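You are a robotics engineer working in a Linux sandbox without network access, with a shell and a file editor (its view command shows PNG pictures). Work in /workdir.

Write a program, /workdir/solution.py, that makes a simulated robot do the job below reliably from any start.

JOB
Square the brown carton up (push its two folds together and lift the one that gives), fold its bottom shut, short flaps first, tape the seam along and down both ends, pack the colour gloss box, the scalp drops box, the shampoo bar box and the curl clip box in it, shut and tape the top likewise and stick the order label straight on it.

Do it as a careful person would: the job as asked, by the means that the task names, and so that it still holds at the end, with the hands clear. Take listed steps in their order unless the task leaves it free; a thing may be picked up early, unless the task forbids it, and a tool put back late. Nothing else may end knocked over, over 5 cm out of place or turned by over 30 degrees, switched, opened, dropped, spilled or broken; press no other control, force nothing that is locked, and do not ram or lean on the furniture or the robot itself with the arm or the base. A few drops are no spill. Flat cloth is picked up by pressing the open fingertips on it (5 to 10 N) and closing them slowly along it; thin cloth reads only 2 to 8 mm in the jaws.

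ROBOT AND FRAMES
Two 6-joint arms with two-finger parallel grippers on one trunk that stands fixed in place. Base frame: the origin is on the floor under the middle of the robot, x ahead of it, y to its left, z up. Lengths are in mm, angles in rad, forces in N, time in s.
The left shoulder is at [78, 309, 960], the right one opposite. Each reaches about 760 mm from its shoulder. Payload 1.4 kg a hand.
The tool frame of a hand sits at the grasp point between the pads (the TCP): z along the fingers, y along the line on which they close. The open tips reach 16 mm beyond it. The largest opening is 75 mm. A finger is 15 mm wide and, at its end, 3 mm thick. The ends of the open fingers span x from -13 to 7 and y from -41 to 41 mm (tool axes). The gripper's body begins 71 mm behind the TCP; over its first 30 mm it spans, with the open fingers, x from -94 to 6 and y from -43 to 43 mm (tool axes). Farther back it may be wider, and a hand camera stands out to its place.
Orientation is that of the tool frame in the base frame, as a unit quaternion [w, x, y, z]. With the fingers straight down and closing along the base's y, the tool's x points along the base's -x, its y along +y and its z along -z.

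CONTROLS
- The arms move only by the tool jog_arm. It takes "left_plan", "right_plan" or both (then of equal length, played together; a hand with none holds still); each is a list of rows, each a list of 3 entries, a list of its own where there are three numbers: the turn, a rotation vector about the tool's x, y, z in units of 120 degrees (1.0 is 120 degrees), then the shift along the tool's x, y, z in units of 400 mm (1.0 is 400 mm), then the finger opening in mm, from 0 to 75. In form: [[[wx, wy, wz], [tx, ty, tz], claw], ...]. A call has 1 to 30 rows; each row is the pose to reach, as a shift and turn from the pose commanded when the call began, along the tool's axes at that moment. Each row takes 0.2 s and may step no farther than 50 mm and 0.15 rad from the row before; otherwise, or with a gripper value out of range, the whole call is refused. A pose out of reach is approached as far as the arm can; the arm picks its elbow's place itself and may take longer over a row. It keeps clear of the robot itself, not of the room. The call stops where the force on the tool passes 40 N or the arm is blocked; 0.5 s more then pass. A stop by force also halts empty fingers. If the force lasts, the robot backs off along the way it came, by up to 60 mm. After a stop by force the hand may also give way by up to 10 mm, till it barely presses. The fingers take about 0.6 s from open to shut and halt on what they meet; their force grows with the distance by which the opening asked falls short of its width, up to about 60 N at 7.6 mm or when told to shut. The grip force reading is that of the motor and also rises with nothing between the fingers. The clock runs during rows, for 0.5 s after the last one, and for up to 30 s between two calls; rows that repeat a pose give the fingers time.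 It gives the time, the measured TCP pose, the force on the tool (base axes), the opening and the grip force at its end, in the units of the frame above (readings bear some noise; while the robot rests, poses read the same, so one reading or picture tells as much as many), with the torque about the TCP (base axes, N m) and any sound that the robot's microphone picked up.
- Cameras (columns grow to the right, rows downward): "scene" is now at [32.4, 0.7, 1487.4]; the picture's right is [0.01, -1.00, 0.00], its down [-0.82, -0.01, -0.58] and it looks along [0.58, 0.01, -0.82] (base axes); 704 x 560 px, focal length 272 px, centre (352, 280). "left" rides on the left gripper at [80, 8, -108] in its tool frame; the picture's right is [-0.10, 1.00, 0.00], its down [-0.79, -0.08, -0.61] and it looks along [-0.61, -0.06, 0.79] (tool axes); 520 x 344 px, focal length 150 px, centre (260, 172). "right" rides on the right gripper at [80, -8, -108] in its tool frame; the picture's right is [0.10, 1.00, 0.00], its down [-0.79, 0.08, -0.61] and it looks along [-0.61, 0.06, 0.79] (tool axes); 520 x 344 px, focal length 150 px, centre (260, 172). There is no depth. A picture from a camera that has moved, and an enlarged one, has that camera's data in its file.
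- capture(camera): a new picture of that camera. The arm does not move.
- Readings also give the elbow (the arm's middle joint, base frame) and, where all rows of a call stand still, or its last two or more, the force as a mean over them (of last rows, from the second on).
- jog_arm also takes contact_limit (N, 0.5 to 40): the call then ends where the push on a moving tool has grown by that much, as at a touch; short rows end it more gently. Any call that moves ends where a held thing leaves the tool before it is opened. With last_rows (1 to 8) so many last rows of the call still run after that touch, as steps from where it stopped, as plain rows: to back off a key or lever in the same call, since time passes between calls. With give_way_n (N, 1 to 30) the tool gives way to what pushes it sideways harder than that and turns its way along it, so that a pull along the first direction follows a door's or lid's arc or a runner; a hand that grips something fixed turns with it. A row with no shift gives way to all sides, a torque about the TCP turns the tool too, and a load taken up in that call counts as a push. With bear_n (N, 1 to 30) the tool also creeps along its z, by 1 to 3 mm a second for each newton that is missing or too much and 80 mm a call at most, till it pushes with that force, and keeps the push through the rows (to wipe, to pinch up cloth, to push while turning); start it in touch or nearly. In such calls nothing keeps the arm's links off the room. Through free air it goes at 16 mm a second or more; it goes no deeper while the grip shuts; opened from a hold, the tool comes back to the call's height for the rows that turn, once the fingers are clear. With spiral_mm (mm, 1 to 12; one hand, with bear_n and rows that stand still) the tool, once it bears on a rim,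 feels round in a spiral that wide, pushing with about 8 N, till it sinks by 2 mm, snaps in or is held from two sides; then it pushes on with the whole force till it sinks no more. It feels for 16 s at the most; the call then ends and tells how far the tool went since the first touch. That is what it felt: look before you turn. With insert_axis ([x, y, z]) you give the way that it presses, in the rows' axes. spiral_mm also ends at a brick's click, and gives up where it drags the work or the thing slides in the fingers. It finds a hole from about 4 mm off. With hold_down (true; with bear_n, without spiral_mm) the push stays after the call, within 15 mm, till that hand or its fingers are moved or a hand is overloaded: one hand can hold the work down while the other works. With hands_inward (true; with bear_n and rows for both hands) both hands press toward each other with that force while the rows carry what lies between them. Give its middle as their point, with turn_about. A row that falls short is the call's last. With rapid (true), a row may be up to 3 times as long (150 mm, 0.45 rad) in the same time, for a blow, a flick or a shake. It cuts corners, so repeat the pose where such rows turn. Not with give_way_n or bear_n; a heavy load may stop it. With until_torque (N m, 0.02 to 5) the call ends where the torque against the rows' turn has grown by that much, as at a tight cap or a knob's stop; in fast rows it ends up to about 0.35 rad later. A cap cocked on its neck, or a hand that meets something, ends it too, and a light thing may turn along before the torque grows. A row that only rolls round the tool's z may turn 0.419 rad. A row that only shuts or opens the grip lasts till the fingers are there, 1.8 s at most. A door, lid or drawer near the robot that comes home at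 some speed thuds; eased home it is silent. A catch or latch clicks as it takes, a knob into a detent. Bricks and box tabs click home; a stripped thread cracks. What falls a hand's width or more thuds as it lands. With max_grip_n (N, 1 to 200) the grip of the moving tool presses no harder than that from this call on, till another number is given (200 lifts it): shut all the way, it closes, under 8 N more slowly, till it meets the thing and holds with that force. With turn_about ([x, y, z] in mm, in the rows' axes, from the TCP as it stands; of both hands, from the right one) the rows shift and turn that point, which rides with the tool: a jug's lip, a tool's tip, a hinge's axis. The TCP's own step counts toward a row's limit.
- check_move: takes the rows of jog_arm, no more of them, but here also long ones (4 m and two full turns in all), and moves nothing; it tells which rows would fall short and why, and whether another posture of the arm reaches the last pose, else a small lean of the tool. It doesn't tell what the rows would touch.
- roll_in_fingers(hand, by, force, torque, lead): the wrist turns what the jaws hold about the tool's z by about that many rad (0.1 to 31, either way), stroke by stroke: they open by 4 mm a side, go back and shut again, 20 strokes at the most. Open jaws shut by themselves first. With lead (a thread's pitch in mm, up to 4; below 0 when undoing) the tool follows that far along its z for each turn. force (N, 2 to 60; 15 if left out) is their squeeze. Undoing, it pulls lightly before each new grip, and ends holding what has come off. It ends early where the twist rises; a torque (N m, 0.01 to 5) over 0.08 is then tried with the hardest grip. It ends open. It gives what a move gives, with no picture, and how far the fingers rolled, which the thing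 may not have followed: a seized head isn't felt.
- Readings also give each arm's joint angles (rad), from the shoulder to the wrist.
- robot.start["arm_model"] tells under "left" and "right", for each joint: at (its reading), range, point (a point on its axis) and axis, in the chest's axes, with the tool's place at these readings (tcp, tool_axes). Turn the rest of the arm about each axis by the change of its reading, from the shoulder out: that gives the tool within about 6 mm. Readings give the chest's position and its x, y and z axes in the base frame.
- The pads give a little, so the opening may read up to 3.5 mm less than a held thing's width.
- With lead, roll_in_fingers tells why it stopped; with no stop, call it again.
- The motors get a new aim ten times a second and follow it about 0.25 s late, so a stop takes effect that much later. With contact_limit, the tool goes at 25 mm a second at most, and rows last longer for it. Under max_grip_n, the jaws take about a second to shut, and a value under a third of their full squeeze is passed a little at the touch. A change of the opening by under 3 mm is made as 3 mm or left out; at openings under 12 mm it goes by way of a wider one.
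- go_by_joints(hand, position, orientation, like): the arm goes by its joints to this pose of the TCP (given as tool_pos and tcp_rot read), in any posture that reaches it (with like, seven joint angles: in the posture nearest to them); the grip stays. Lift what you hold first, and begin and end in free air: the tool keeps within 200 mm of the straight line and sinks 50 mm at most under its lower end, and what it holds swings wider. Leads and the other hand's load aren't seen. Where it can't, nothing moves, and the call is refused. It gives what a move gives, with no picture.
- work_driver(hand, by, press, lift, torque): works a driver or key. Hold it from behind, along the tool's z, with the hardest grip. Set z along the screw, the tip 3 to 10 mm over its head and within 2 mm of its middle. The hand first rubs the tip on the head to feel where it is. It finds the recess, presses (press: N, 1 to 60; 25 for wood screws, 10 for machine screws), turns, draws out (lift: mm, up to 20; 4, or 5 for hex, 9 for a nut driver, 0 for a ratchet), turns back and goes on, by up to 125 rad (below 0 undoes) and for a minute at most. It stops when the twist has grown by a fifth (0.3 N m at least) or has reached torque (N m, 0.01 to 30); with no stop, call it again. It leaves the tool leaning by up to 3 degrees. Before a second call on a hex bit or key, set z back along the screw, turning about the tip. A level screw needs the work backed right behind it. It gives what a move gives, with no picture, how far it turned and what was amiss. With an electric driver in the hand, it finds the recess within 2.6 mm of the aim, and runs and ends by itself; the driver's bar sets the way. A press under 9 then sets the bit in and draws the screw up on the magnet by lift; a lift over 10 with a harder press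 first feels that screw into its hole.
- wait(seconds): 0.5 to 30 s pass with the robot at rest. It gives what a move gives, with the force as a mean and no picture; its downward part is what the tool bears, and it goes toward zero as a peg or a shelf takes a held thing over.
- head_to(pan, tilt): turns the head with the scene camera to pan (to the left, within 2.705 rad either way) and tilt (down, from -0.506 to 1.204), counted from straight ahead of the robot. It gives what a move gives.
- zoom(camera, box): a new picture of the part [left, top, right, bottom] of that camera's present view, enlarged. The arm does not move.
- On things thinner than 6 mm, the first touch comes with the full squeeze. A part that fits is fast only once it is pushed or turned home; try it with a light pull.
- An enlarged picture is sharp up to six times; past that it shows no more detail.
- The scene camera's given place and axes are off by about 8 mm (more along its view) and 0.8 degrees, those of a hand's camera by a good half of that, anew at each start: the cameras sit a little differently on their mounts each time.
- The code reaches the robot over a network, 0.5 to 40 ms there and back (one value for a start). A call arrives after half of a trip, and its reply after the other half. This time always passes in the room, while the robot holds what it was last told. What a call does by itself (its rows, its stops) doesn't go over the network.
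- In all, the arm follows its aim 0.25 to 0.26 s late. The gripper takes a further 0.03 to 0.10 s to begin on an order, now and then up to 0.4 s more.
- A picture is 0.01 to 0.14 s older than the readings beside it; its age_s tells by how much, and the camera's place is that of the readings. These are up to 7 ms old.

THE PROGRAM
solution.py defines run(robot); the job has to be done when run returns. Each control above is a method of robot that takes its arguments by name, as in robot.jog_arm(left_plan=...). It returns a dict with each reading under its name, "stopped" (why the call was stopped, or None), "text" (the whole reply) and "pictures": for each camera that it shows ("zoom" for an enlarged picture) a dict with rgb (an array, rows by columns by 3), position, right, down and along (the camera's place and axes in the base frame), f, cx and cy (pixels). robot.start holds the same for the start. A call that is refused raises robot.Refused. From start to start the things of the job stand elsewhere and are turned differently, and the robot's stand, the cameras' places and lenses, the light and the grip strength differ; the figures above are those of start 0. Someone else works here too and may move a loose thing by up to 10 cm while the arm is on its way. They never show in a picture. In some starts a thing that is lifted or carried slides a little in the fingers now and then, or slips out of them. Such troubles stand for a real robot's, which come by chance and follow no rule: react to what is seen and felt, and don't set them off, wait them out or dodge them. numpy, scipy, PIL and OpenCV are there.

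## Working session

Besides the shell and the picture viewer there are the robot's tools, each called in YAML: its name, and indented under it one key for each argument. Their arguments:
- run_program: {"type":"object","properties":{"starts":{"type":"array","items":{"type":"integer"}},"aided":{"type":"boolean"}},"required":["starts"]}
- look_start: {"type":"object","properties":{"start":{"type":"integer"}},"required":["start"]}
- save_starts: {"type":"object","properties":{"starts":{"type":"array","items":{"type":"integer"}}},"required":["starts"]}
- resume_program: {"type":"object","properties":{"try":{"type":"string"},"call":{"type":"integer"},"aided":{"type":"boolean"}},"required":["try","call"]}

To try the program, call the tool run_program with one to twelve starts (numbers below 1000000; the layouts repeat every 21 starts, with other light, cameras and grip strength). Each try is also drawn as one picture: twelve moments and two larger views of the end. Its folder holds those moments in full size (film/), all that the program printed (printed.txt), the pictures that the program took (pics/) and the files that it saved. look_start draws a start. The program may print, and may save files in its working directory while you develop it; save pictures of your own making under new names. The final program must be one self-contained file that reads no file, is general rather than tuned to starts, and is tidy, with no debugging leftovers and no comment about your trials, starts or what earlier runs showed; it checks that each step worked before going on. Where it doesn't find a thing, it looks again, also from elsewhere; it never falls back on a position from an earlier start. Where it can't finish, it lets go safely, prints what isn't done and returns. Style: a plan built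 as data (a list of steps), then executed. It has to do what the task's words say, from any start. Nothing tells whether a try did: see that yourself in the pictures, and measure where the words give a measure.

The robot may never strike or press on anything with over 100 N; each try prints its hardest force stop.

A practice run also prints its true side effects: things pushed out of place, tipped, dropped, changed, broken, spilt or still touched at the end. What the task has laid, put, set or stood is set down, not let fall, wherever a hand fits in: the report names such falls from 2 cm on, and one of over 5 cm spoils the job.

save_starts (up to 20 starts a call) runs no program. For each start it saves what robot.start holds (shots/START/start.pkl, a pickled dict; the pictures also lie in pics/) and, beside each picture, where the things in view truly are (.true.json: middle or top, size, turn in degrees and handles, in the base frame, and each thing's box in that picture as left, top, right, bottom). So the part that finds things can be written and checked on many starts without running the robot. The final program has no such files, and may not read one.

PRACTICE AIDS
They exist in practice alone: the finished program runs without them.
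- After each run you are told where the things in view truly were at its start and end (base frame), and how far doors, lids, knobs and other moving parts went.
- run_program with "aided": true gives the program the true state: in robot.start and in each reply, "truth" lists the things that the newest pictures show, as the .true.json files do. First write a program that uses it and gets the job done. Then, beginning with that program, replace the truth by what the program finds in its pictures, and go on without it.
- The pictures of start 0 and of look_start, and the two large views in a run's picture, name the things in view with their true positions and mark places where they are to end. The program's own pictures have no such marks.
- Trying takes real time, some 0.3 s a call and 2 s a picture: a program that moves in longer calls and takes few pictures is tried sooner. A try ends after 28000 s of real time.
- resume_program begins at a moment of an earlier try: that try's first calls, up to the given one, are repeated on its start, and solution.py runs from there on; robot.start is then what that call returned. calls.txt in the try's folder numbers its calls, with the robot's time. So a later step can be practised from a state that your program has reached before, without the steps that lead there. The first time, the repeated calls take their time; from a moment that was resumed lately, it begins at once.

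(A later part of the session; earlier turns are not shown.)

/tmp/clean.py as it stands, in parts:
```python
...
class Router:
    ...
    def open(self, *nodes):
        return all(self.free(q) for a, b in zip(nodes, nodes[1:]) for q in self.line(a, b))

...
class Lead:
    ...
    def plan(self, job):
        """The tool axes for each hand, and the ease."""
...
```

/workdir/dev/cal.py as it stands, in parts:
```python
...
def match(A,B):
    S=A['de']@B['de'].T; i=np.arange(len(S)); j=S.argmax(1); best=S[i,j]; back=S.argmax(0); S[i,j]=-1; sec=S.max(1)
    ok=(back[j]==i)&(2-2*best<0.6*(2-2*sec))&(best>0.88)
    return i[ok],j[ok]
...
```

```bash
cd /workdir; grep -n "GUN" src/45_fit.py src/62_survey.py; sed -n '/^class Kind/,$p' src/45_fit.py; cat dev/x21.py; cat dev/mk.sh; sed -n 172,195p src/10_geometry.py
```

```text
src/45_fit.py:241:GUN_RED = [block((-90, -17.5, -1), (128, 25, 22)), block(ROLL + 24 * EZ, (75, 75, 1), Drum)]
src/45_fit.py:245:    GUN: Kind((307, 125, 58), hued(0, 12, 0.45), 0.68, yaws=range(-180, 180, 5), tinted=GUN_RED,
src/45_fit.py:246:              shown=GUN_RED + [block(ROLL, (107, 107, 48), Drum), block(ROLLER, (24, 24, 54), Drum), block(ROLL + 26 * EZ, (28, 28, 5), Drum)],
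src/62_survey.py:68:    for name in (LABEL, GUN, *BOXES):
class Kind:
    """What a thing looks like, and how well its edges must fit for it to count as seen.

    Its parts are given in its own axes: those that show, those that have its tint, and those that take room.
    """
    size: tuple
    tint: callable = None
    sure: float = 0.8
    foot: float = TABLE
    yaws: range = range(-90, 90, 5)
    shown: list = None
    tinted: list = None
    bulk: list = None

    def __post_init__(self):
        self.shown = self.shown or [block(ZERO, self.size)]
        self.tinted, self.bulk = self.tinted or self.shown, self.bulk or self.shown

    def at(self, x, y, yaw, rise=0.0):
        return standing(x, y, self.foot + rise, yaw, self.size)

    def parts(self, place):
        return [self.at(*place).bears(part) for part in self.shown]

    def guesses(self, area, picture):
        """Places in the area where it may be; each is tried again by itself, as the camera sees it from there."""
        parts = [self.at(0, 0, 0).bears(part) for part in self.tinted]
        return [again for place in spots(picture, self.tint, parts, area, self.yaws)
                for again in spots(picture, self.tint, parts, round_about(place, 30), self.yaws)[:1]]

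    def confirm(self, place, pictures, others):
        """Its place (x, y, yaw, and if given its rise) near this one, as the pictures show it; None if it is not there."""
        place, score = fit(self.parts, place, (6, 6, 3, 4)[:len(place)], pictures, others, self.tint, (14, 7, 3))
        log('   confirm', place, round(score, 2))
        return place if score > self.sure else None

    def leads(self, area, pictures, others):
        """Batches of places where it may be, the likeliest first: by its tint, by its edges alone, and by its tint in the other pictures."""
        first, middle = pictures[0], vec(*np.mean(area, 1), 0)
        guesses = self.guesses(area, first)
        yield guesses
        yield [place + vec(0, 0, turn * self.yaws.step) for place in guesses[:2] for turn in (-12, -6, 6, 12, 18)]
        yield [middle + sweep(first, edge_maps(first), self.parts(middle), others, middle, int(np.ptp(area, axis=1).mean() / 2), self.yaws)]
        yield from (self.guesses(area, picture) for picture in pictures[1::2])

    def seek(self, area, pictures, others):
        """Its place in this area; None if it is not there."""
        reach = np.clip(max(self.size) / 6, 20, 60)
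        for starts in self.leads(area, pictures, others):
            rough = [fit(self.parts, place, (reach / 2, reach / 2, 2 * self.yaws.step), pictures[:1] + pictures[1::3], others, self.tint, (reach, reach / 3, 6))
                     for place in starts]
            found = self.confirm(max(rough, key=lambda pair: pair[1])[0], pictures, others) if rough else None
            if found is not None:
                return found
        return None


FLAT = Carton(ZERO, np.column_stack([EY, EZ, EX]), 2.0)
FLAT_KIND = Kind((LENGTH, WIDTH, 0), cardboard, 0.5, 0.0, range(45, 136, 5), FLAT.placed(0, 0, 0).solids())
GUN_RED = [block((-90, -17.5, -1), (128, 25, 22)), block(ROLL + 24 * EZ, (75, 75, 1), Drum)]
EASEL = block((-29, 0, 0), (2, 420, 297), axes=rot(EY, 27))
KINDS = {
    **{name: Kind(size, hued(*tint)) for (name, size), tint in zip(BOXES.items(), ((264, 18, 0.3), (145, 28, 0.14), (56, 11, 0.35, 0.1), (322, 27, 0.17, 0)))},
    GUN: Kind((307, 125, 58), hued(0, 12, 0.45), 0.68, yaws=range(-180, 180, 5), tinted=GUN_RED,
              shown=GUN_RED + [block(ROLL, (107, 107, 48), Drum), block(ROLLER, (24, 24, 54), Drum), block(ROLL + 26 * EZ, (28, 28, 5), Drum)],
              bulk=[block((-90, -17.5, -4), (128, 25, 40)), block(ROLL, (100, 100, 58)), block((110, -35, 0), (87, 55, 58))]),
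    LABEL: Kind((114, 76, 0.8), white, 0.9, TABLE + 74.6),
    "label feeder": Kind((118, 120, 75)),
    "leaflet": Kind((193, 420, 265), white, 0.6, yaws=range(-30, 31, 3), shown=[EASEL], tinted=[block((-45, 0, -125), (110, 430, 2))],
                    bulk=[replace(EASEL, size=vec(8, 420, 297)), block((67, 0, 0), (60, 420, 265))]),
    "table": Kind((700, 1200, 25), hued(27, 13, 0.38), 0.45, TABLE - 25, range(-2, 3))}


def kind_for(name, thing):
    """A box looks as its present size has it, whichever face it lies on."""
    return Kind(tuple(thing.size), KINDS[name].tint) if name in BOXES else KINDS[name]


STEPS=[('survey',survey),('room',make_room),('square',square_up),('stand',stand_up),('short',fold_short,BOTTOM),('long',fold_long,BOTTOM),
 ('tape1',tape,BOTTOM),('tape2',tape,BOTTOM),('upright',turn_upright)]+[(n.split()[0],pack,n) for n in BOXES]+[('tshort',fold_short,TOP),('tlong',fold_long,TOP),('tape3',tape,TOP),('tape4',tape,TOP),('lay',lay_label),('press',press_label),('gunback',return_gun)]
RETRY=True
#!/bin/bash
# mk.sh experiment.py [run step] : solution.py = src/* + harness + experiment (+ the state after that step of that run)
cd /workdir
cat src/[1-8]*.py dev/harness.py $1 > solution.py
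if [ -n "$2" ]; then d=$(ls -d runs/$2*); read n s < $d/state_$3.txt; echo "STATE='$s'" >> solution.py; echo "resume $(basename $d) call $n: $(grep "^$n " $d/calls.txt)"; fi
python3 -m py_compile solution.py; date

BARELY = 0.05


def best_of(options, checks, enough=np.inf):
    """The best of some (cost, option) pairs, and its ease: the least that its checks give, 1 at most.

    An option is worth its ease less its cost, and much less if it can barely be done.
    The checks are drawn one by one, and no more of them once the option cannot win; the first option that is easy enough ends the search.
    """
    best, easy, worth = None, -np.inf, -np.inf
    for cost, option in sorted(options, key=lambda pair: pair[0]):
        if 1 - cost <= worth or easy >= enough:
            break
        ease = 1.0
        for value in checks(option):
            ease = min(ease, value - (value < BARELY))
            if ease - cost <= worth:
                break
        else:
            best, easy, worth = option, ease, ease - cost
    return best, easy
```

```bash
cd /workdir; cat src/76_pack.py; grep -n "^lay\|MISHAP\|seen\|slid\|TRUE" runs/103_start77/out.txt | sed -n '/^8[0-9]:\|^9[0-9]:\|^1[0-9][0-9]:\|^2[0-4][0-9]:/p' | grep -v TRUE | tr -s ' ' | cut -c1-130 | head -70
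```

```text
# ---------------------------------------------------------------- packing

# Two stacks at the right end leave room to bend the left flap well past shut.
# Each box's place along the seam and aside, the height of what it lies on, and how it is tipped to keep the fingers off the wall.
SLOTS = dict(zip(BOXES, ((-42, 26, 0, 5), (-50, -26, 0, 5), (-60, 27, 36, 8), (-60, -30, 36, 8))))


def slot(carton, name, tipped=False):
    along, aside, under, tip = SLOTS[name]
    x, y, _ = on_seam(carton, along, 0, aside)
    box = standing(x, y, TABLE + 2 * BOARD + 0.75 + under, azimuth(seam_way(carton)) - 90, BOXES[name])
    return replace(box, axes=box.axes @ rot(EY, -np.sign(aside) * tip), centre=box.centre + sin(tip) * 18 * EZ) if tipped else box


def plan_packing(job, name):
    return best_carry(job, name, job.things[name], either_way(slot(job.carton, name, True)))


def pack(job, name):
    bring(job, job.packing_spot, nearest_yaw(measure(job), WORK_YAW))
    find(job, name)
    for _ in range(3):
        if plan_packing(job, name)[1] > 0.25:
            break
        set_aside(job, name)
    how = feasible(plan_packing(job, name), f"pack the {name}")
    carry(job, name, *how)
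    box = seen_from(job, how[0], name, slot(job.carton, name))
    del job.things[name]
    job.carton.goods[name] = job.carton.shell.local(box or slot(job.carton, name))


83: seen #259 [ 533.7 -245.5 745.2] psi=73.2 ang=1.3 s=[0.53, 0.53, 0.53, 0.46, 0.22, 0.21, 0.28, 0.28] moved=[ 4.9 -3.3] -1.7
85: seen #260 [ 533.7 -245.5 745.2] psi=73.2 ang=1.3 s=[0.53, 0.53] moved=[0. 0.] 0.0
91: seen #290 [ 539.2 -248.6 745.1] psi=71.3 ang=1.2 s=[0.53, 0.53, 0.53, 0.53, 0.21, 0.19, 0.27, 0.28] moved=[ 5.5 -3. ] -1.8
93: seen #291 [ 539.2 -248.7 745.1] psi=71.3 ang=1.2 s=[0.53, 0.53] moved=[ 0. -0.1] -0.0
95:lay [ 539.2 -248.7 71.3] -> [ 519.2 -248.7 75. ] 1.0
99: slid #300 t=564.3 l tip=[ 552.3 -136.5 755. ] e=[-0.5 0.8 3.8] re=[-0.1 0.4 -0.1] w=0.0
100: slid #300 t=564.3 r tip=[ 497.8 -358.5 751. ] e=[10.3 1.3 2.9] re=[-0.1 -2.2 0.2] w=0.0
101: seen #306 [ 539.4 -250.5 745.1] psi=69.7 ang=1.2 s=[0.53, 0.53] moved=[20.2 -1.8] -5.3
103:lay [ 539.4 -250.5 69.7] -> [ 519.4 -250.5 75. ] 1.0
107: slid #315 t=600.7 l tip=[ 553.9 -138.1 755.7] e=[0.7 1.2 4.4] re=[-0.6 0. 0.2] w=0.0
108: slid #315 t=600.7 r tip=[ 498. -361.5 751.6] e=[10.2 0.2 3.4] re=[-0.3 -2.4 0.1] w=0.0
109: seen #321 [ 539.3 -251.4 745.1] psi=68.9 ang=1.2 s=[0.53, 0.53] moved=[19.9 -0.9] -6.1
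111:lay [ 539.3 -251.4 68.9] -> [ 519.3 -251.4 75. ] 1.0
115: slid #330 t=635.6 l tip=[ 553.9 -138.8 755.5] e=[1. 1.4 4.2] re=[-0.5 0.4 0.1] w=0.0
116: slid #330 t=635.6 r tip=[ 496.5 -362.1 751.2] e=[9. 0.5 3.1] re=[-0.3 -1.9 0. ] w=0.0
117: seen #336 [ 538.2 -253.2 745.1] psi=66.9 ang=1.2 s=[0.53, 0.53] moved=[18.9 -1.8] -8.1
119:lay [ 538.2 -253.2 66.9] -> [ 518.2 -253.2 75. ] 1.0
123: slid #345 t=670.5 l tip=[ 553.1 -141. 755.1] e=[1.3 0.8 3.9] re=[-0.3 0.4 0.4] w=0.0
124: slid #345 t=670.5 r tip=[ 489.4 -360.8 750.9] e=[3.2 3.5 2.8] re=[-0.1 -1. -0.1] w=0.0
125: seen #351 [ 538.2 -253. 745.1] psi=67.0 ang=1.2 s=[0.53, 0.53] moved=[20. 0.2] -8.0
127:MISHAP square no way to square the carton # 351
128: seen #361 [ 538.2 -253. 745.1] psi=67.0 ang=1.2 s=[0.53, 0.53, 0.53, 0.53, 0.2, 0.17, 0.26, 0.18] moved=[0. 0.] 0.0
130: seen #362 [ 538.2 -253. 745.1] psi=67.0 ang=1.2 s=[0.53, 0.53] moved=[0. 0.] 0.0
132:lay [ 538.2 -253. 67. ] -> [ 518.2 -253. 75. ] 1.0
136: slid #371 t=722.2 l tip=[ 555.8 -143.6 754.8] e=[ 3.8 -1.8 3.3] re=[-1.1 -0.8 0.1] w=0.0
137: slid #371 t=722.2 r tip=[ 489.6 -361.8 750.5] e=[3.4 2.3 2.4] re=[-0.1 -0.8 -0.1] w=0.0
138: seen #377 [ 537.6 -253.8 745.1] psi=67.0 ang=1.2 s=[0.53, 0.53] moved=[19.4 -0.8] -8.0
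140:lay [ 537.6 -253.8 67. ] -> [ 517.6 -253.8 75. ] 1.0
144: slid #386 t=758.3 l tip=[ 555.4 -145.2 755.4] e=[ 3.9 -2.6 3.9] re=[-1.1 -0.7 0.2] w=0.0
145: slid #386 t=758.3 r tip=[ 492.8 -362.8 750.9] e=[7. 2.2 2.8] re=[-0.2 -1.7 -0.1] w=0.0
146: seen #392 [ 537.5 -254.5 745.1] psi=66.1 ang=1.2 s=[0.53, 0.53] moved=[19.9 -0.7] -8.9
148:lay [ 537.5 -254.5 66.1] -> [ 517.5 -254.5 75. ] 1.0
153: slid #401 t=794.9 l tip=[ 551.9 -141.1 754.9] e=[0.7 2.1 3.5] re=[-0.7 -0.1 0.2] w=0.0
154: slid #401 t=794.9 r tip=[ 491.6 -363.3 750.4] e=[6. 2.3 2.3] re=[-0.1 -1.3 -0. ] w=0.0
155: seen #407 [ 537.5 -255.1 745.1] psi=65.5 ang=1.2 s=[0.53, 0.53] moved=[20. -0.6] -9.5
157:lay [ 537.5 -255.1 65.5] -> [ 517.5 -255.1 75. ] 1.0
161: slid #416 t=830.5 l tip=[ 546.1 -147.9 755.3] e=[0.6 2.7 3.9] re=[-0.8 -0.3 -0.1] w=0.0
162: slid #416 t=830.5 r tip=[ 486.5 -363.5 750.8] e=[1.2 2.7 2.7] re=[-0.1 -0.1 0.4] w=0.0
163: seen #422 [ 534.9 -255.4 745.1] psi=67.6 ang=1.2 s=[0.53, 0.53] moved=[17.4 -0.3] -7.4
165:MISHAP square no way to square the carton # 422
166: seen #432 [ 534.9 -254.9 745.1] psi=67.4 ang=1.2 s=[0.53, 0.53, 0.53, 0.46, 0.23, 0.17, 0.27, 0.27] moved=[-0. 0.6] -0.2
168: seen #433 [ 534.9 -254.9 745.1] psi=67.4 ang=1.2 s=[0.53, 0.53] moved=[0. 0.] 0.0
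170:lay [ 534.9 -254.9 67.4] -> [ 514.9 -254.9 75. ] 1.0
175: slid #442 t=882.0 l tip=[ 554.6 -144.2 755.1] e=[ 5.7 -0.6 3.6] re=[-1.5 -0.9 0.5] w=0.0
176: slid #442 t=882.0 r tip=[ 490.5 -361.9 750.8] e=[7.5 4. 2.7] re=[ 0.1 -1.4 0.2] w=0.0
177: seen #448 [ 534.4 -258.2 745.1] psi=65.4 ang=1.2 s=[0.53, 0.53] moved=[19.5 -3.3] -9.6
179:lay [ 534.4 -258.2 65.4] -> [ 514.4 -248.2 75. ] 1.0
183: slid #457 t=917.6 l tip=[ 545.9 -141.9 754.2] e=[3.4 1.7 2.9] re=[-0.7 -0.7 0.1] w=0.0
184: slid #457 t=917.6 r tip=[ 484.4 -362.3 750.4] e=[ 2.1 -3. 2.3] re=[-0.1 -0.8 0.1] w=0.0
185: seen #463 [ 534.5 -257.8 745.1] psi=65.3 ang=1.2 s=[0.53, 0.52] moved=[20.1 -9.6] -9.7
187:lay [ 534.5 -257.8 65.3] -> [ 514.5 -247.8 75. ] 1.0
192: slid #472 t=952.8 l tip=[ 544.9 -142. 755.3] e=[2.3 1.2 4. ] re=[-0.4 -0.3 -0.1] w=0.0
193: slid #472 t=952.8 r tip=[ 484.1 -358.9 750.9] e=[ 1.8 -0. 2.8] re=[ 0.1 -0.2 0.3] w=0.0
194: seen #475 [ 534.6 -257.9 745.1] psi=64.9 ang=1.2 s=[0.54, 0.53] moved=[ 20.1 -10.1] -10.1
196:lay [ 534.6 -257.9 64.9] -> [ 514.6 -247.9 75. ] 1.0
200: slid #483 t=972.6 l tip=[ 545. -142.1 755.6] e=[2.5 1.2 4.4] re=[-0.4 -0.1 -0.1] w=0.0
201: slid #483 t=972.6 r tip=[ 483.8 -358.9 750.6] e=[1.4 0.1 2.5] re=[ 0.1 -0.3 0.3] w=0.0
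202: seen #489 [ 534.4 -257.6 745.1] psi=64.9 ang=1.2 s=[0.53, 0.53] moved=[19.8 -9.7] -10.1
204:MISHAP square no way to square the carton # 489
205: seen #499 [ 534.2 -257.1 745.2] psi=64.8 ang=1.3 s=[0.53, 0.53, 0.52, 0.53, 0.25, 0.19, 0.27, 0.3] moved=[-0.2 0.5] -0.2
207: seen #500 [ 534.2 -257.1 745.2] psi=64.8 ang=1.3 s=[0.53, 0.53] moved=[0.1 0.1] 0.0
209:lay [ 534.2 -257.1 64.8] -> [ 514.2 -247.1 75. ] 1.0
213: slid #509 t=1024.2 l tip=[ 546.6 -143.3 754.5] e=[ 4.1 -0.8 3. ] re=[-0.5 -1.2 0.1] w=0.0
214: slid #509 t=1024.2 r tip=[ 485.7 -359. 750.5] e=[ 3.5 -0.8 2.3] re=[-0. -0.8 0.2] w=0.0
215: seen #515 [ 533.9 -257.5 745.2] psi=64.4 ang=1.3 s=[0.53, 0.53] moved=[ 19.6 -10.4] -10.6
217:lay [ 533.9 -257.5 64.4] -> [ 523.9 -247.5 75. ] 0.99
222: slid #524 t=1060.0 l tip=[ 551.9 -145.9 754.8] e=[ 0. -2.9 3.4] re=[-0.5 -0.5 -0.5] w=0.0
223: slid #524 t=1060.0 r tip=[ 496.3 -358.8 749. ] e=[ 4.5 -0.3 0.8] re=[-0.1 -0.9 0.2] w=0.0
224: seen #530 [ 530.1 -247.6 745.2] psi=75.2 ang=1.3 s=[0.53, 0.53] moved=[ 6.2 -0.1] 0.2
233: seen #564 [ 560.5 -171.7 818.5] psi=74.7 ang=91.2 s=[0.55, 0.55, 0.29, 0.26, 0.25, 0.44, 0.5, 0.55] moved=[11.8 5.9] -0.5
```

```bash
cd /workdir; sed -n '60,102p;217,226p' runs/103_start77/out.txt | grep -v "TRUE\|??" | tr -s ' ' | cut -c1-170; grep -h -A12 "^lay" runs/10[03]_start*/out.txt | grep "^lay\|aim\|seen" | tr -s ' ' | grep -v "539\.\|53[478]\.[0-9] -25" | cut -c1-140 | head -70
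```

```text
 seen #196 [ 526.2 -231.8 744.8] psi=96.3 ang=1.0 s=[0.56, 0.56] moved=[0. 0.] 0.0
lay [ 526.2 -231.8 96.3] -> [ 526.2 -231.8 75. ] 0.98
aim 1.0 [('l', 1.0, [0.39, -0.44, -0.81], [-0.54, -0.82, 0.18]), ('r', 1.0, [0.0, 0.0, -1.0], [-1.0, 0.0, 0.0])]
 press #203 t=377.0 l tip=[ 506.5 -125.6 752.9] e=[-4.7 -0.1 1.9] re=[ 0. 0.6 -0.2] w=0.0
 press #203 t=377.0 r tip=[ 536.8 -346.1 748.7] e=[ 0.6 -0. 0.9] re=[ 0.1 -0.1 -0. ] w=0.0
 slid #204 t=379.3 l tip=[ 551.5 -131.9 751. ] e=[-2.2 -3.2 -0. ] re=[ 0.1 -0.1 0.2] w=0.0
 slid #204 t=379.3 r tip=[ 498.3 -346.1 751. ] e=[ 4.2 -3.2 3.2] re=[-0.2 -0.9 0.1] w=0.0
 seen #210 [ 532.2 -241.7 744.8] psi=78.7 ang=1.0 s=[0.57, 0.56] moved=[ 6.1 -9.9] 3.7
lay [ 532.2 -241.7 78.7] -> [ 522.2 -241.7 75. ] 1.0
aim 1.0 [('l', 1.0, [0.39, -0.44, -0.81], [-0.54, -0.82, 0.18]), ('r', 1.0, [0.0, 0.0, -1.0], [-1.0, 0.0, 0.0])]
 press #218 t=412.7 l tip=[ 548.7 -136.7 752.6] e=[-3.6 0.3 1.7] re=[ 0.3 0.5 -0.5] w=0.0
 press #218 t=412.7 r tip=[ 506.9 -355.5 748.5] e=[-0.2 -1. 0.7] re=[ 0.1 -0.1 0.1] w=0.0
 slid #219 t=414.2 l tip=[ 547.7 -139.5 754.3] e=[-2. -0.8 3.2] re=[ 0.2 -0.1 -0.5] w=0.0
 slid #219 t=414.2 r tip=[ 504.1 -352.8 751. ] e=[13.3 -0. 3.1] re=[-0.2 -2.9 0.2] w=0.0
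 seen #225 [ 528.8 -242.2 744.8] psi=74.8 ang=1.0 s=[0.53, 0.53] moved=[ 6.6 -0.5] -0.2
 table #233 t=442.3 l tip=[ 418.6 -138. 745.4] e=[-1.2 1.9 5.4] re=[ 1. -0.4 0.1] w=0.0
 press #254 t=467.8 l tip=[ 437.1 -147.1 754.3] e=[ 1.6 -2.7 5.6] re=[-0.7 -1.5 0.1] w=0.0
MISS 8.9 6.0
 seen #259 [ 533.7 -245.5 745.2] psi=73.2 ang=1.3 s=[0.53, 0.53, 0.53, 0.46, 0.22, 0.21, 0.28, 0.28] moved=[ 4.9 -3.3] -1.7
 seen #260 [ 533.7 -245.5 745.2] psi=73.2 ang=1.3 s=[0.53, 0.53] moved=[0. 0.] 0.0
 table #268 t=501.5 l tip=[ 427.2 -142.3 744.9] e=[-0.3 -2. 5. ] re=[ 0.5 0.4 -0.2] w=0.0
 press #285 t=522.4 l tip=[ 446.2 -151.4 755.8] e=[ 3.1 -6.2 7.6] re=[-0.8 -0.8 0. ] w=0.0
MISS 10.8 5.2
 seen #290 [ 539.2 -248.6 745.1] psi=71.3 ang=1.2 s=[0.53, 0.53, 0.53, 0.53, 0.21, 0.19, 0.27, 0.28] moved=[ 5.5 -3. ] -1.8
 seen #291 [ 539.2 -248.7 745.1] psi=71.3 ang=1.2 s=[0.53, 0.53] moved=[ 0. -0.1] -0.0
lay [ 539.2 -248.7 71.3] -> [ 519.2 -248.7 75. ] 1.0
aim 1.0 [('l', 1.0, [0.57, -0.48, -0.67], [-0.78, -0.57, -0.25]), ('r', 1.0, [0.0, 0.0, -1.0], [-1.0, 0.0, 0.0])]
 press #299 t=562.0 l tip=[ 580.5 -140. 753. ] e=[ 0.6 -0.5 1.7] re=[-0.4 0.2 0.2] w=0.0
 press #299 t=562.0 r tip=[ 498.4 -357.7 748.6] e=[-1.5 -0.1 0.5] re=[ 0.1 0.3 -0.1] w=0.0
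 slid #300 t=564.3 l tip=[ 552.3 -136.5 755. ] e=[-0.5 0.8 3.8] re=[-0.1 0.4 -0.1] w=0.0
 slid #300 t=564.3 r tip=[ 497.8 -358.5 751. ] e=[10.3 1.3 2.9] re=[-0.1 -2.2 0.2] w=0.0
 seen #306 [ 539.4 -250.5 745.1] psi=69.7 ang=1.2 s=[0.53, 0.53] moved=[20.2 -1.8] -5.3
lay [ 533.9 -257.5 64.4] -> [ 523.9 -247.5 75. ] 0.99
aim 1.0 [('l', 1.0, [0.57, -0.48, -0.67], [-0.54, -0.83, 0.13]), ('r', 1.0, [0.0, 0.0, -1.0], [-1.0, 0.0, 0.0])]
 press #523 t=1057.6 l tip=[ 579.3 -161.4 751.6] e=[-2.3 -1.2 0.3] re=[-0.1 0.3 -0.5] w=0.0
 press #523 t=1057.6 r tip=[ 481.3 -361.7 748.8] e=[-0.4 -0.5 0.5] re=[-0. 0.1 -0.1] w=0.0
 slid #524 t=1060.0 l tip=[ 551.9 -145.9 754.8] e=[ 0. -2.9 3.4] re=[-0.5 -0.5 -0.5] w=0.0
 slid #524 t=1060.0 r tip=[ 496.3 -358.8 749. ] e=[ 4.5 -0.3 0.8] re=[-0.1 -0.9 0.2] w=0.0
 seen #530 [ 530.1 -247.6 745.2] psi=75.2 ang=1.3 s=[0.53, 0.53] moved=[ 6.2 -0.1] 0.2
 table #538 t=1088.6 l tip=[ 417.6 -143.5 744.8] e=[-2.7 2.5 4.9] re=[0.8 0.3 0.1] w=0.0
lay [ 418.6 -147.9 89. ] -> [468.6 -37.9 100. ] 0.67
aim 1.0 [('l', 1.0, [0.0, 0.0, -1.0], [-0.87, -0.5, 0.0]), ('r', 1.0, [0.0, 0.0, -1.0], [-1.0, 0.0, 0.0])]
 seen #171 [465.5 -54.6 746.1] psi=99.0 ang=2.0 s=[0.55, 0.56] moved=[ -3.1 -16.7] -1.0
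lay [468.3 -15. 95.2] -> [468.3 -35. 100. ] 0.66
aim 1.0 [('l', 1.0, [0.0, 0.0, -1.0], [-1.0, 0.0, 0.0]), ('r', 1.0, [0.0, 0.0, -1.0], [-1.0, 0.0, 0.0])]
 seen #217 [468.2 -29.7 747.8] psi=99.5 ang=3.3 s=[0.52, 0.52] moved=[-0.2 5.3] -0.5
lay [ 460.4 -229. 92.5] -> [ 470.4 -209. 75. ] 0.89
aim 1.0 [('l', 1.0, [0.41, -0.0, -0.91], [0.79, 0.5, 0.35]), ('r', 1.0, [0.0, 0.0, -1.0], [-1.0, 0.0, 0.0])]
 seen #151 [ 471.2 -216.4 744.8] psi=75.5 ang=1.0 s=[0.51, 0.51] moved=[ 0.8 -7.4] 0.5
lay [ 417.6 -298. 74.2] -> [ 437.6 -288. 75. ] 1.0
aim 1.0 [('l', 1.0, [-0.06, -0.58, -0.81], [0.85, 0.39, -0.35]), ('r', 1.0, [0.0, 0.0, -1.0], [-1.0, 0.0, 0.0])]
 seen #212 [ 427.1 -295.9 745. ] psi=74.3 ang=1.1 s=[0.54, 0.53] moved=[-10.4 -7.8] -0.7
lay [ 485.6 -174.2 92.6] -> [ 465.6 -174.2 75. ] 1.0
aim 1.0 [('l', 1.0, [0.21, -0.0, -0.98], [-0.49, -0.87, -0.1]), ('r', 1.0, [0.0, 0.0, -1.0], [-1.0, 0.0, 0.0])]
 seen #178 [ 480.6 -182.1 746.6] psi=73.9 ang=2.3 s=[0.51, 0.5] moved=[15. -7.9] -1.1
lay [ 494.2 -271.2 95.5] -> [ 534.2 -221.2 75. ] 0.79
aim 1.0 [('l', 1.0, [0.39, -0.44, -0.81], [-0.84, -0.53, -0.12]), ('r', 1.0, [0.0, 0.0, -1.0], [-1.0, 0.0, 0.0])]
 seen #249 [ 527.6 -232.2 744.8] psi=75.0 ang=1.0 s=[0.51, 0.51] moved=[ -6.6 -11. ] -0.0
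lay [ 400.7 -144.5 113.5] -> [ 430.7 -114.5 75. ] 0.49
aim 1.0 [('l', 1.0, [0.0, 0.0, -1.0], [-0.87, -0.5, 0.0]), ('r', 1.0, [0.0, 0.0, -1.0], [-1.0, 0.0, 0.0])]
 seen #142 [ 425. -122.7 746. ] psi=76.1 ang=1.9 s=[0.51, 0.51] moved=[-5.8 -8.2] 1.1
lay [ 425. -122.7 76.1] -> [ 425. -122.7 75. ] 0.54
 seen #143 [ 425. -122.7 746. ] psi=76.1 ang=1.9 s=[0.51, 0.51] moved=[0. 0.] 0.0
 seen #173 [455.7 -41.8 818.5] psi=76.2 ang=90.8 s=[0.58, 0.58, 0.31, 0.29, 0.29, 0.43, 0.58, 0.58] moved=[13.3 10.7] 0.2
lay [ 413.7 -159.9 72. ] -> [ 423.7 -169.9 75. ] 0.42
 seen #166 [ 413.7 -159.9 745.7] psi=72.0 ang=1.7 s=[0.49, 0.49] moved=[0. 0.] 0.0
 seen #204 [446.5 -84.3 818.5] psi=72.4 ang=90.8 s=[0.55, 0.56, 0.27, 0.29, 0.2, 0.5, 0.46, 0.56] moved=[10.4 6.8] 0.4
lay [ 400.9 -241.4 95.1] -> [ 450.9 -201.4 85. ] 0.73
aim 1.0 [('l', 1.0, [0.04, -0.2, -0.98], [0.87, 0.49, -0.07]), ('r', 1.0, [0.0, 0.0, -1.0], [-1.0, 0.0, 0.0])]
 seen #178 [ 440.9 -209.5 746.6] psi=85.0 ang=2.3 s=[0.61, 0.61] moved=[-9.9 -8.2] -0.0
lay [ 440.9 -209.5 85. ] -> [ 450.9 -199.5 85. ] 0.73
aim 1.0 [('l', 1.0, [0.04, -0.2, -0.98], [0.87, 0.49, -0.07]), ('r', 1.0, [0.0, 0.0, -1.0], [-1.0, 0.0, 0.0])]
 seen #193 [ 443.4 -208.4 746.6] psi=84.7 ang=2.3 s=[0.61, 0.61] moved=[-7.5 -8.8] -0.3
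lay [ 443.4 -208.4 84.7] -> [ 453.4 -198.4 85. ] 0.82
aim 1.0 [('l', 1.0, [0.04, -0.2, -0.98], [0.87, 0.49, -0.07]), ('r', 1.0, [0.0, 0.0, -1.0], [-1.0, 0.0, 0.0])]
 seen #208 [ 447.3 -205.5 746.6] psi=84.6 ang=2.3 s=[0.62, 0.62] moved=[-6.1 -7.2] -0.4
lay [ 533. -267.4 89.7] -> [ 483. -267.4 75. ] 1.0
aim 1.0 [('l', 1.0, [0.39, -0.44, -0.81], [-0.84, -0.53, -0.12]), ('r', 1.0, [0.0, 0.0, -1.0], [-1.0, 0.0, 0.0])]
 seen #270 [ 497.7 -270. 744.9] psi=79.4 ang=1.1 s=[0.54, 0.53] moved=[14.7 -2.6] 4.4
lay [ 497.7 -270. 79.4] -> [ 477.7 -270. 75. ] 1.0
aim 1.0 [('l', 1.0, [0.18, -0.56, -0.81], [-0.54, -0.74, 0.39]), ('r', 1.0, [0.0, 0.0, -1.0], [-1.0, 0.0, 0.0])]
 seen #285 [ 487.4 -268.9 744.9] psi=76.8 ang=1.1 s=[0.52, 0.52] moved=[9.7 1.1] 1.8
lay [ 483.9 -319. 85.5] -> [ 473.9 -269. 75. ] 1.0
aim 1.0 [('l', 1.0, [0.39, -0.44, -0.81], [-0.84, -0.53, -0.12]), ('r', 1.0, [0.0, 0.0, -1.0], [-1.0, 0.0, 0.0])]
 seen #216 [ 476.9 -282.2 746. ] psi=74.4 ang=1.9 s=[0.56, 0.56] moved=[ 3.1 -13.2] -0.6
lay [ 387.2 -152.5 108.1] -> [ 427.2 -162.5 75. ] 0.49
aim 1.0 [('l', 1.0, [0.21, -0.0, -0.98], [-0.85, -0.5, -0.18]), ('r', 1.0, [0.0, 0.0, -1.0], [-1.0, 0.0, 0.0])]
 seen #171 [ 417. -165.2 745.8] psi=73.1 ang=1.8 s=[0.52, 0.52] moved=[-10.2 -2.7] -1.9
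lay [ 417. -165.2 73.1] -> [ 427. -165.2 75. ] 0.46
 seen #172 [ 417. -164.7 745.8] psi=73.1 ang=1.8 s=[0.52, 0.53] moved=[-0. 0.4] -0.0
 seen #206 [451.6 -86.3 818.5] psi=73.4 ang=91.0 s=[0.57, 0.57, 0.11, 0.31, 0.14, 0.5, 0.57, 0.57] moved=[13.5 9.3] 0.3
lay [ 523.6 -222.7 89.6] -> [ 483.6 -242.7 75. ] 1.0
aim 1.0 [('l', 1.0, [0.59, -0.0, -0.81], [-0.4, -0.87, -0.29]), ('r', 1.0, [0.0, 0.0, -1.0], [-1.0, 0.0, 0.0])]
 seen #179 [ 499.9 -239. 745.2] psi=76.9 ang=1.3 s=[0.52, 0.52] moved=[16.3 3.6] 1.9
lay [ 499.9 -239. 76.9] -> [ 479.9 -239. 75. ] 1.0
aim 1.0 [('l', 1.0, [0.39, -0.44, -0.81], [-0.84, -0.53, -0.12]), ('r', 1.0, [0.0, 0.0, -1.0], [-1.0, 0.0, 0.0])]
 seen #194 [ 492.2 -239. 745.2] psi=74.8 ang=1.3 s=[0.52, 0.53] moved=[12.3 0. ] -0.2
lay [ 443.8 -371.6 80.2] -> [ 443.8 -321.6 75. ] 0.91
aim 1.0 [('l', 1.0, [0.37, -0.64, -0.67], [0.87, 0.5, -0.0]), ('r', 1.0, [0.0, 0.0, -1.0], [-1.0, 0.0, 0.0])]
 seen #201 [ 440.9 -343.7 746. ] psi=75.6 ang=1.9 s=[0.66, 0.66] moved=[ -2.9 -22.1] 0.6
lay [ 440.9 -343.7 75.6] -> [ 440.9 -323.7 75. ] 0.9
aim 1.0 [('l', 1.0, [0.37, -0.64, -0.67], [0.87, 0.5, -0.0]), ('r', 1.0, [0.0, 0.0, -1.0], [-1.0, 0.0, 0.0])]
 seen #216 [ 441.6 -336.4 746. ] psi=75.1 ang=1.9 s=[0.66, 0.66] moved=[ 0.7 -12.7] 0.1
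lay [ 430.5 -270.6 89.7] -> [ 420.5 -300.6 75. ] 0.31
aim 1.0 [('l', 1.0, [0.2, -0.35, -0.91], [0.87, 0.5, -0.0]), ('r', 1.0, [0.0, 0.0, -1.0], [-1.0, 0.0, 0.0])]
 seen #215 [ 427.1 -298.5 744.9] psi=71.9 ang=1.1 s=[0.54, 0.55] moved=[6.6 2. ] -3.1
lay [ 427.1 -298.5 71.9] -> [ 417.1 -298.5 75. ] 0.32
 seen #216 [ 427.1 -298.5 744.9] psi=71.9 ang=1.1 s=[0.54, 0.54] moved=[0. 0.] 0.0
 seen #248 [ 459.6 -218. 818.4] psi=72.2 ang=87.4 s=[0.52, 0.53, 0.29, 0.28, 0.26, 0.34, 0.5, 0.54] moved=[10.1 11.8] 0.3
lay [ 434.9 -221.9 89.6] -> [ 424.9 -251.9 75. ] 0.34
```

```bash
cd /workdir; for s in 72 69 78; do echo "-- $s"; sed -n '/== tshort done/,/== tlong done/p' runs/103_start$s/out.txt | grep "seen\|^aim\|near\|MISHAP\|^fold" | tr -s ' ' | sed 's/ang=.*moved/moved/' | cut -c1-150 | head -24; done
```

```text
-- 72
 seen #970 [ 426.4 -145.2 789.8] psi=-70.5 moved=[0. 0.1] -0.1
aim 1.0 [('l', 1.0, [-0.06, -0.58, -0.81], [-0.48, -0.69, 0.54]), ('r', 1.0, [0.0, 0.41, -0.91], [0.0, 0.91, 0.41])]
aim 1.0 [('l', 1.0, [-0.06, -0.58, -0.81], [-0.48, -0.69, 0.54]), ('r', 1.0, [0.0, 0.41, -0.91], [0.0, 0.91, 0.41])]
 near #976 t=1832.1 l tip=[381.6 -28.3 807.6] e=[ 0.1 0.8 -1.3] re=[0.1 0. 0. ] w=0.0
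 near #976 t=1832.1 r tip=[ 476.6 -261.5 812.7] e=[ 2.8 -0.5 2.6] re=[-0.1 -0.5 -0. ] w=0.0
 seen #982 [ 444.4 -148.7 789.8] psi=-92.1 moved=[20.4 1.3] 9.9
aim 1.0 [('l', 1.0, [-0.0, -0.41, -0.91], [0.0, 0.91, -0.41]), ('r', 1.0, [0.2, 0.35, -0.91], [-0.04, 0.94, 0.35])]
aim 1.0 [('l', 1.0, [-0.0, -0.41, -0.91], [0.0, 0.91, -0.41]), ('r', 1.0, [0.2, 0.35, -0.91], [-0.04, 0.94, 0.35])]
 near #988 t=1852.5 l tip=[444.3 -20.4 806.9] e=[-0.5 -0.4 -1.2] re=[0.1 0.1 0.1] w=0.0
 near #988 t=1852.5 r tip=[ 445.3 -273.7 810.4] e=[ 0.5 -0.8 -0. ] re=[-0.2 -0.1 -0. ] w=0.0
 seen #993 [ 446.6 -149.2 789.8] psi=-93.1 moved=[22.6 0.8] 8.9
aim 1.0 [('l', 1.0, [-0.0, -0.41, -0.91], [0.0, 0.91, -0.41]), ('r', 1.0, [0.2, 0.35, -0.91], [-0.04, 0.94, 0.35])]
aim 1.0 [('l', 1.0, [-0.0, -0.41, -0.91], [0.0, 0.91, -0.41]), ('r', 1.0, [0.2, 0.35, -0.91], [-0.04, 0.94, 0.35])]
 near #999 t=1866.7 l tip=[447.4 -18.4 805.7] e=[-1.5 2.1 -2.4] re=[0.1 0.3 0.2] w=0.0
 near #999 t=1866.7 r tip=[ 444.9 -274.4 811. ] e=[-0.1 -1. 0.6] re=[-0.2 0.1 -0.3] w=0.0
 seen #1004 [ 446.6 -148.9 789.8] psi=-93.4 moved=[22.6 1.1] 8.6
aim 1.0 [('l', 1.0, [-0.06, -0.58, -0.81], [-1.0, 0.02, 0.06]), ('r', 1.0, [0.2, 0.35, -0.91], [-0.04, 0.94, 0.35])]
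aim 1.0 [('l', 1.0, [-0.06, -0.58, -0.81], [-1.0, 0.02, 0.06]), ('r', 1.0, [0.2, 0.35, -0.91], [-0.04, 0.94, 0.35])]
 near #1010 t=1884.4 l tip=[447.2 -27.4 811.5] e=[ 1. -1.3 1.3] re=[-0.2 -0.3 -0. ] w=0.0
 near #1010 t=1884.4 r tip=[ 444.2 -273.5 809.4] e=[-0.7 -0.4 -1. ] re=[-0.1 0.2 -0.2] w=0.0
 seen #1015 [ 446.9 -145.3 789.8] psi=-93.9 moved=[22.9 4.7] 8.1
aim 1.0 [('l', 1.0, [-0.0, -0.41, -0.91], [0.0, 0.91, -0.41]), ('r', 1.0, [0.2, 0.35, -0.91], [-0.04, 0.94, 0.35])]
aim 1.0 [('l', 1.0, [-0.0, -0.41, -0.91], [0.0, 0.91, -0.41]), ('r', 1.0, [0.2, 0.35, -0.91], [-0.04, 0.94, 0.35])]
 near #1021 t=1901.8 l tip=[452.8 -16.7 808.8] e=[1. 0.1 0.7] re=[-0.2 -0. 0.1] w=0.0
-- 69
 seen #955 [ 434.5 -135.6 789.8] psi=-70.4 moved=[-1.7 -0.3] 0.1
aim 1.0 [('l', 1.0, [-0.06, -0.58, -0.81], [-0.48, -0.69, 0.54]), ('r', 1.0, [0.0, 0.41, -0.91], [0.0, 0.91, 0.41])]
aim 1.0 [('l', 1.0, [-0.06, -0.58, -0.81], [-0.48, -0.69, 0.54]), ('r', 1.0, [0.0, 0.41, -0.91], [0.0, 0.91, 0.41])]
 near #960 t=1811.8 l tip=[387.9 -19.6 808.9] e=[-0.3 0.5 0.1] re=[ 0.1 0. -0. ] w=0.0
 near #960 t=1811.8 r tip=[ 483.1 -250.9 809.1] e=[ 0.1 -0.2 -1. ] re=[ 0.1 0.1 -0.4] w=0.0
 seen #966 [ 445.9 -139.8 789.8] psi=-92.6 moved=[13.4 0.2] 9.4
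aim 1.0 [('l', 1.0, [-0.2, -0.35, -0.91], [-0.46, -0.79, 0.41]), ('r', 1.0, [0.2, 0.35, -0.91], [-0.04, 0.94, 0.35])]
aim 1.0 [('l', 1.0, [-0.2, -0.35, -0.91], [-0.46, -0.79, 0.41]), ('r', 1.0, [0.2, 0.35, -0.91], [-0.04, 0.94, 0.35])]
 near #972 t=1828.5 l tip=[445.7 -15.4 807.6] e=[ 0.6 -0.6 -2.5] re=[-0.1 -0.2 -0. ] w=0.0
 near #972 t=1828.5 r tip=[ 447.4 -264. 809.6] e=[ 0.7 -0.1 -0.8] re=[ 0. -0.1 0.2] w=0.0
 seen #977 [ 447.3 -138.2 789.8] psi=-93.7 moved=[14.7 1.8] 8.3
aim 1.0 [('l', 1.0, [-0.2, -0.35, -0.91], [-0.46, -0.79, 0.41]), ('r', 1.0, [0.2, 0.35, -0.91], [-0.04, 0.94, 0.35])]
aim 1.0 [('l', 1.0, [-0.2, -0.35, -0.91], [-0.46, -0.79, 0.41]), ('r', 1.0, [0.2, 0.35, -0.91], [-0.04, 0.94, 0.35])]
 near #983 t=1842.8 l tip=[447.6 -12.2 810.7] e=[-1.6 0.9 0.5] re=[ 0.3 0.4 -0. ] w=0.0
 near #983 t=1842.8 r tip=[ 444.1 -262.2 810.9] e=[-0.8 0.2 0.5] re=[-0.1 -0. -0.5] w=0.0
 seen #988 [ 450.7 -136.2 789.8] psi=-95.7 moved=[18.2 3.8] 6.3
aim 0.9 [('l', 1.0, [0.44, -0.36, -0.82], [0.09, 0.93, -0.36]), ('r', np.float64(0.9), [0.03, 0.67, -0.74], [0.05, 0.74, 0.67])]
aim -2.09 [('l', -1.09, [0.09, 0.61, -0.79], [0.0, 0.79, 0.61]), ('r', 1.0, [0.17, -0.02, -0.98], [-0.1, -1.0, 0.0])]
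aim 0.9 [('l', 1.0, [0.44, -0.36, -0.82], [0.09, 0.93, -0.36]), ('r', np.float64(0.9), [0.03, 0.67, -0.74], [0.05, 0.74, 0.67])]
fold {'left': (('front', 1), np.float64(35.0)), 'right': (('left', 1), np.float64(48.0))}
 seen #998 [ 450.8 -136.2 789.8] psi=-95.7 moved=[ 0.1 -0. ] 0.1
 near #1001 t=1876.2 l tip=[ 382. -157.7 900.2] e=[-2.9 2.9 -3.6] re=[ 0.9 0.2 -0.4] w=49.2
 near #1001 t=1876.2 r tip=[ 512.5 -225. 861.5] e=[-1. 1.6 -1.7] re=[ 0. 0.3 -0. ] w=42.8
 ?? near #1001 l e=[-2.9 2.9 -3.6] p=[ 375. -152.1 913.5] q=[1.08, 0.74, 1.19, 0.66, 1.79, -0.57] dq=[-0.2 0.2 -0.9 -0.1 -0.1 0.3] cmd=[-0. -2.3 0.5 0
-- 78
 seen #965 [ 415.9 -144.4 789.8] psi=-73.3 moved=[-0.1 -0.1] -0.1
aim 1.0 [('l', 1.0, [-0.06, -0.58, -0.81], [-0.48, -0.69, 0.54]), ('r', 1.0, [0.0, 0.41, -0.91], [0.0, 0.91, 0.41])]
aim 1.0 [('l', 1.0, [-0.06, -0.58, -0.81], [-0.48, -0.69, 0.54]), ('r', 1.0, [0.0, 0.41, -0.91], [0.0, 0.91, 0.41])]
 near #971 t=1835.9 l tip=[377.5 -26.9 808.6] e=[ 0.6 -0.7 -0.3] re=[ 0. -0.2 -0. ] w=0.0
 near #971 t=1835.9 r tip=[ 459. -263. 810.6] e=[ 1.7 -0.7 0.5] re=[-0. -0.2 -0.2] w=0.0
 seen #977 [ 425.9 -148.6 789.8] psi=-89.9 moved=[9.8 1.4] 12.1
aim 1.0 [('l', 1.0, [-0.2, -0.35, -0.91], [-0.46, -0.79, 0.41]), ('r', 1.0, [0.2, 0.35, -0.91], [-0.04, 0.94, 0.35])]
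aim 1.0 [('l', 1.0, [-0.2, -0.35, -0.91], [-0.46, -0.79, 0.41]), ('r', 1.0, [0.2, 0.35, -0.91], [-0.04, 0.94, 0.35])]
 near #982 t=1851.5 l tip=[422. -24.1 811. ] e=[ 1.1 -0.5 0.9] re=[-0.1 -0.2 0.2] w=0.0
 near #982 t=1851.5 r tip=[ 431.8 -273.1 810.4] e=[ 0.5 -0.3 -0.1] re=[-0. 0.1 -0.3] w=0.0
 seen #988 [ 428.3 -146.2 789.8] psi=-92.6 moved=[12.2 3.8] 9.4
aim 1.0 [('l', 1.0, [-0.2, -0.35, -0.91], [-0.46, -0.79, 0.41]), ('r', 1.0, [0.2, 0.35, -0.91], [-0.04, 0.94, 0.35])]
aim 1.0 [('l', 1.0, [-0.2, -0.35, -0.91], [-0.46, -0.79, 0.41]), ('r', 1.0, [0.2, 0.35, -0.91], [-0.04, 0.94, 0.35])]
 near #993 t=1864.7 l tip=[428.5 -20.9 810.9] e=[1.1 0.3 0.8] re=[-0.1 -0.2 0.1] w=0.0
 near #993 t=1864.7 r tip=[ 429.2 -270.6 809.9] e=[ 0.1 -0.2 -0.6] re=[-0.3 -0.1 -0.1] w=0.0
 seen #998 [ 428.3 -143.5 789.8] psi=-92.7 moved=[12.2 6.5] 9.3
aim 1.0 [('l', 1.0, [-0.2, -0.35, -0.91], [-0.46, -0.79, 0.41]), ('r', 1.0, [0.2, 0.35, -0.91], [-0.04, 0.94, 0.35])]
aim 1.0 [('l', 1.0, [-0.2, -0.35, -0.91], [-0.46, -0.79, 0.41]), ('r', 1.0, [0.2, 0.35, -0.91], [-0.04, 0.94, 0.35])]
 near #1004 t=1878.7 l tip=[427.1 -17.6 808.4] e=[-0.8 0.8 -1.7] re=[0.1 0.2 0. ] w=0.0
 near #1004 t=1878.7 r tip=[ 429.1 -268.1 811.8] e=[ 0.6 -0.4 1.3] re=[-0.1 -0.2 -0.1] w=0.0
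 seen #1009 [ 430.3 -143.9 789.8] psi=-95.5 moved=[14.2 6.1] 6.5
aim 0.89 [('l', 1.0, [0.44, -0.36, -0.82], [0.09, 0.93, -0.36]), ('r', np.float64(0.89), [0.03, 0.67, -0.74], [0.05, 0.74, 0.67])]
aim -2.41 [('l', -1.41, [0.09, 0.61, -0.79], [0.0, 0.79, 0.61]), ('r', 1.0, [0.17, -0.02, -0.98], [-0.1, -1.0, -0.0])]
aim 0.89 [('l', 1.0, [0.44, -0.36, -0.82], [0.09, 0.93, -0.36]), ('r', np.float64(0.89), [0.03, 0.67, -0.74], [0.05, 0.74, 0.67])]
```

```bash
cd /workdir; cat > /tmp/t2.py <<'E'
import re,glob,numpy as np
rows=[]
for f in sorted(glob.glob('/workdir/runs/10[03]_start*/out.txt')):
    prev=None; nears=0; step='survey'; other=False
    for l in open(f):
        if l.startswith('=='): step=l.split()[1]
        if l.startswith('  near'): nears+=1
        elif re.match(r'\s+(trace|shut|down|roll|press|lower|led)|fold|MISHAP',l): other=True
        m=re.match(r'\s+seen #(\d+) \[\s*(\S+)\s+(\S+)\s+(\S+?)\s*\] psi=(\S+).*moved=\[\s*(\S+)\s+(\S+?)\s*\] (\S+)',l)
        if m:
            v=np.array([float(x) for x in m.groups()])
            if prev is not None and nears==2 and not other and abs(v[3]-prev[3])<3:
                w=lambda a:(a+180)%360-180
                act=np.array([v[1]-prev[1],v[2]-prev[2],w(v[4]-prev[4])]); res=v[5:8]; plan=act-res; plan[2]=w(plan[2])
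                rows.append((step,*plan,*res))
            prev=v; nears=0; other=False
R=np.array([r[1:] for r in rows]); S=np.array([r[0] for r in rows]); print(len(R))
for name,sel in (('empty',np.isin(S,['short','long','tape1','tape2','upright'])),('full',np.isin(S,['colour','scalp','shampoo','curl','tshort','tlong','tape3','tape4','lay']))):
    print(name)
    for lo,hi in ((-130,-60),(-60,-20),(-20,-6),(-6,6),(6,20),(20,60),(60,130)):
        k=sel&(R[:,2]>=lo)&(R[:,2]<hi)
        if k.any(): print(' twist',lo,hi,k.sum(),'res yaw',R[k,5].mean().round(1),'+-',R[k,5].std().round(1),'res xy',R[k,3:5].mean(0).round(1),R[k,3:5].std(0).round(1))
    for ax in (0,1):
      for lo,hi in ((-300,-40),(-40,-10),(-10,10),(10,40),(40,300)):
        k=sel&(R[:,ax]>=lo)&(R[:,ax]<hi)
        if k.any(): print(' shift','xy'[ax],lo,hi,k.sum(),'res',R[k,3+ax].mean().round(1),'+-',R[k,3+ax].std().round(1))
E
python3 /tmp/t2.py
```

```text
388
empty
 twist -60 -20 23 res yaw 1.3 +- 1.7 res xy [5.1 3.5] [6.4 2.1]
 twist -20 -6 24 res yaw -0.1 +- 1.2 res xy [5.6 2.9] [6.1 1.9]
 twist -6 6 24 res yaw 0.8 +- 1.9 res xy [4.4 4.2] [19.3  2.7]
 twist 6 20 18 res yaw 0.6 +- 1.3 res xy [12.1  4.9] [3.4 2.7]
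 twist 20 60 66 res yaw 0.8 +- 2.6 res xy [-0.2 -1.4] [6.  4.7]
 twist 60 130 22 res yaw -9.7 +- 2.4 res xy [-11.  -15.4] [4.8 6. ]
 shift x -300 -40 55 res 9.1 +- 8.0
 shift x -40 -10 18 res 0.4 +- 4.4
 shift x -10 10 80 res -2.5 +- 7.8
 shift x 10 40 23 res 3.6 +- 7.3
 shift x 40 300 1 res -74.6 +- 0.0
 shift y -300 -40 14 res 3.4 +- 1.6
 shift y -40 -10 15 res 1.5 +- 3.9
 shift y -10 10 97 res -2.8 +- 8.0
 shift y 10 40 34 res 1.2 +- 6.5
 shift y 40 300 17 res 4.3 +- 2.4
full
 twist -60 -20 12 res yaw 9.8 +- 1.6 res xy [12.3  1.6] [4.6 1.1]
 twist -20 -6 74 res yaw 7.3 +- 2.1 res xy [16.3  3.3] [6.6 2.1]
 twist -6 6 26 res yaw 2.0 +- 1.7 res xy [2.8 4.3] [5.8 1.8]
 twist 6 20 28 res yaw -5.2 +- 3.3 res xy [-0.8  2.6] [6.2 2.7]
 twist 20 60 38 res yaw -3.5 +- 5.8 res xy [ 2.  -5.2] [10.3  7.7]
 twist 60 130 33 res yaw -10.0 +- 6.0 res xy [6.  1.3] [12.   9.4]
 shift x -300 -40 4 res 11.3 +- 6.9
 shift x -40 -10 93 res 13.6 +- 8.7
 shift x -10 10 93 res 3.6 +- 10.5
 shift x 10 40 20 res 1.9 +- 6.0
 shift x 40 300 1 res -3.4 +- 0.0
 shift y -300 -40 23 res 4.0 +- 1.7
 shift y -40 -10 8 res 4.6 +- 2.9
 shift y -10 10 163 res 1.0 +- 6.4
 shift y 10 40 14 res 0.4 +- 7.8
 shift y 40 300 3 res -1.8 +- 0.2
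```

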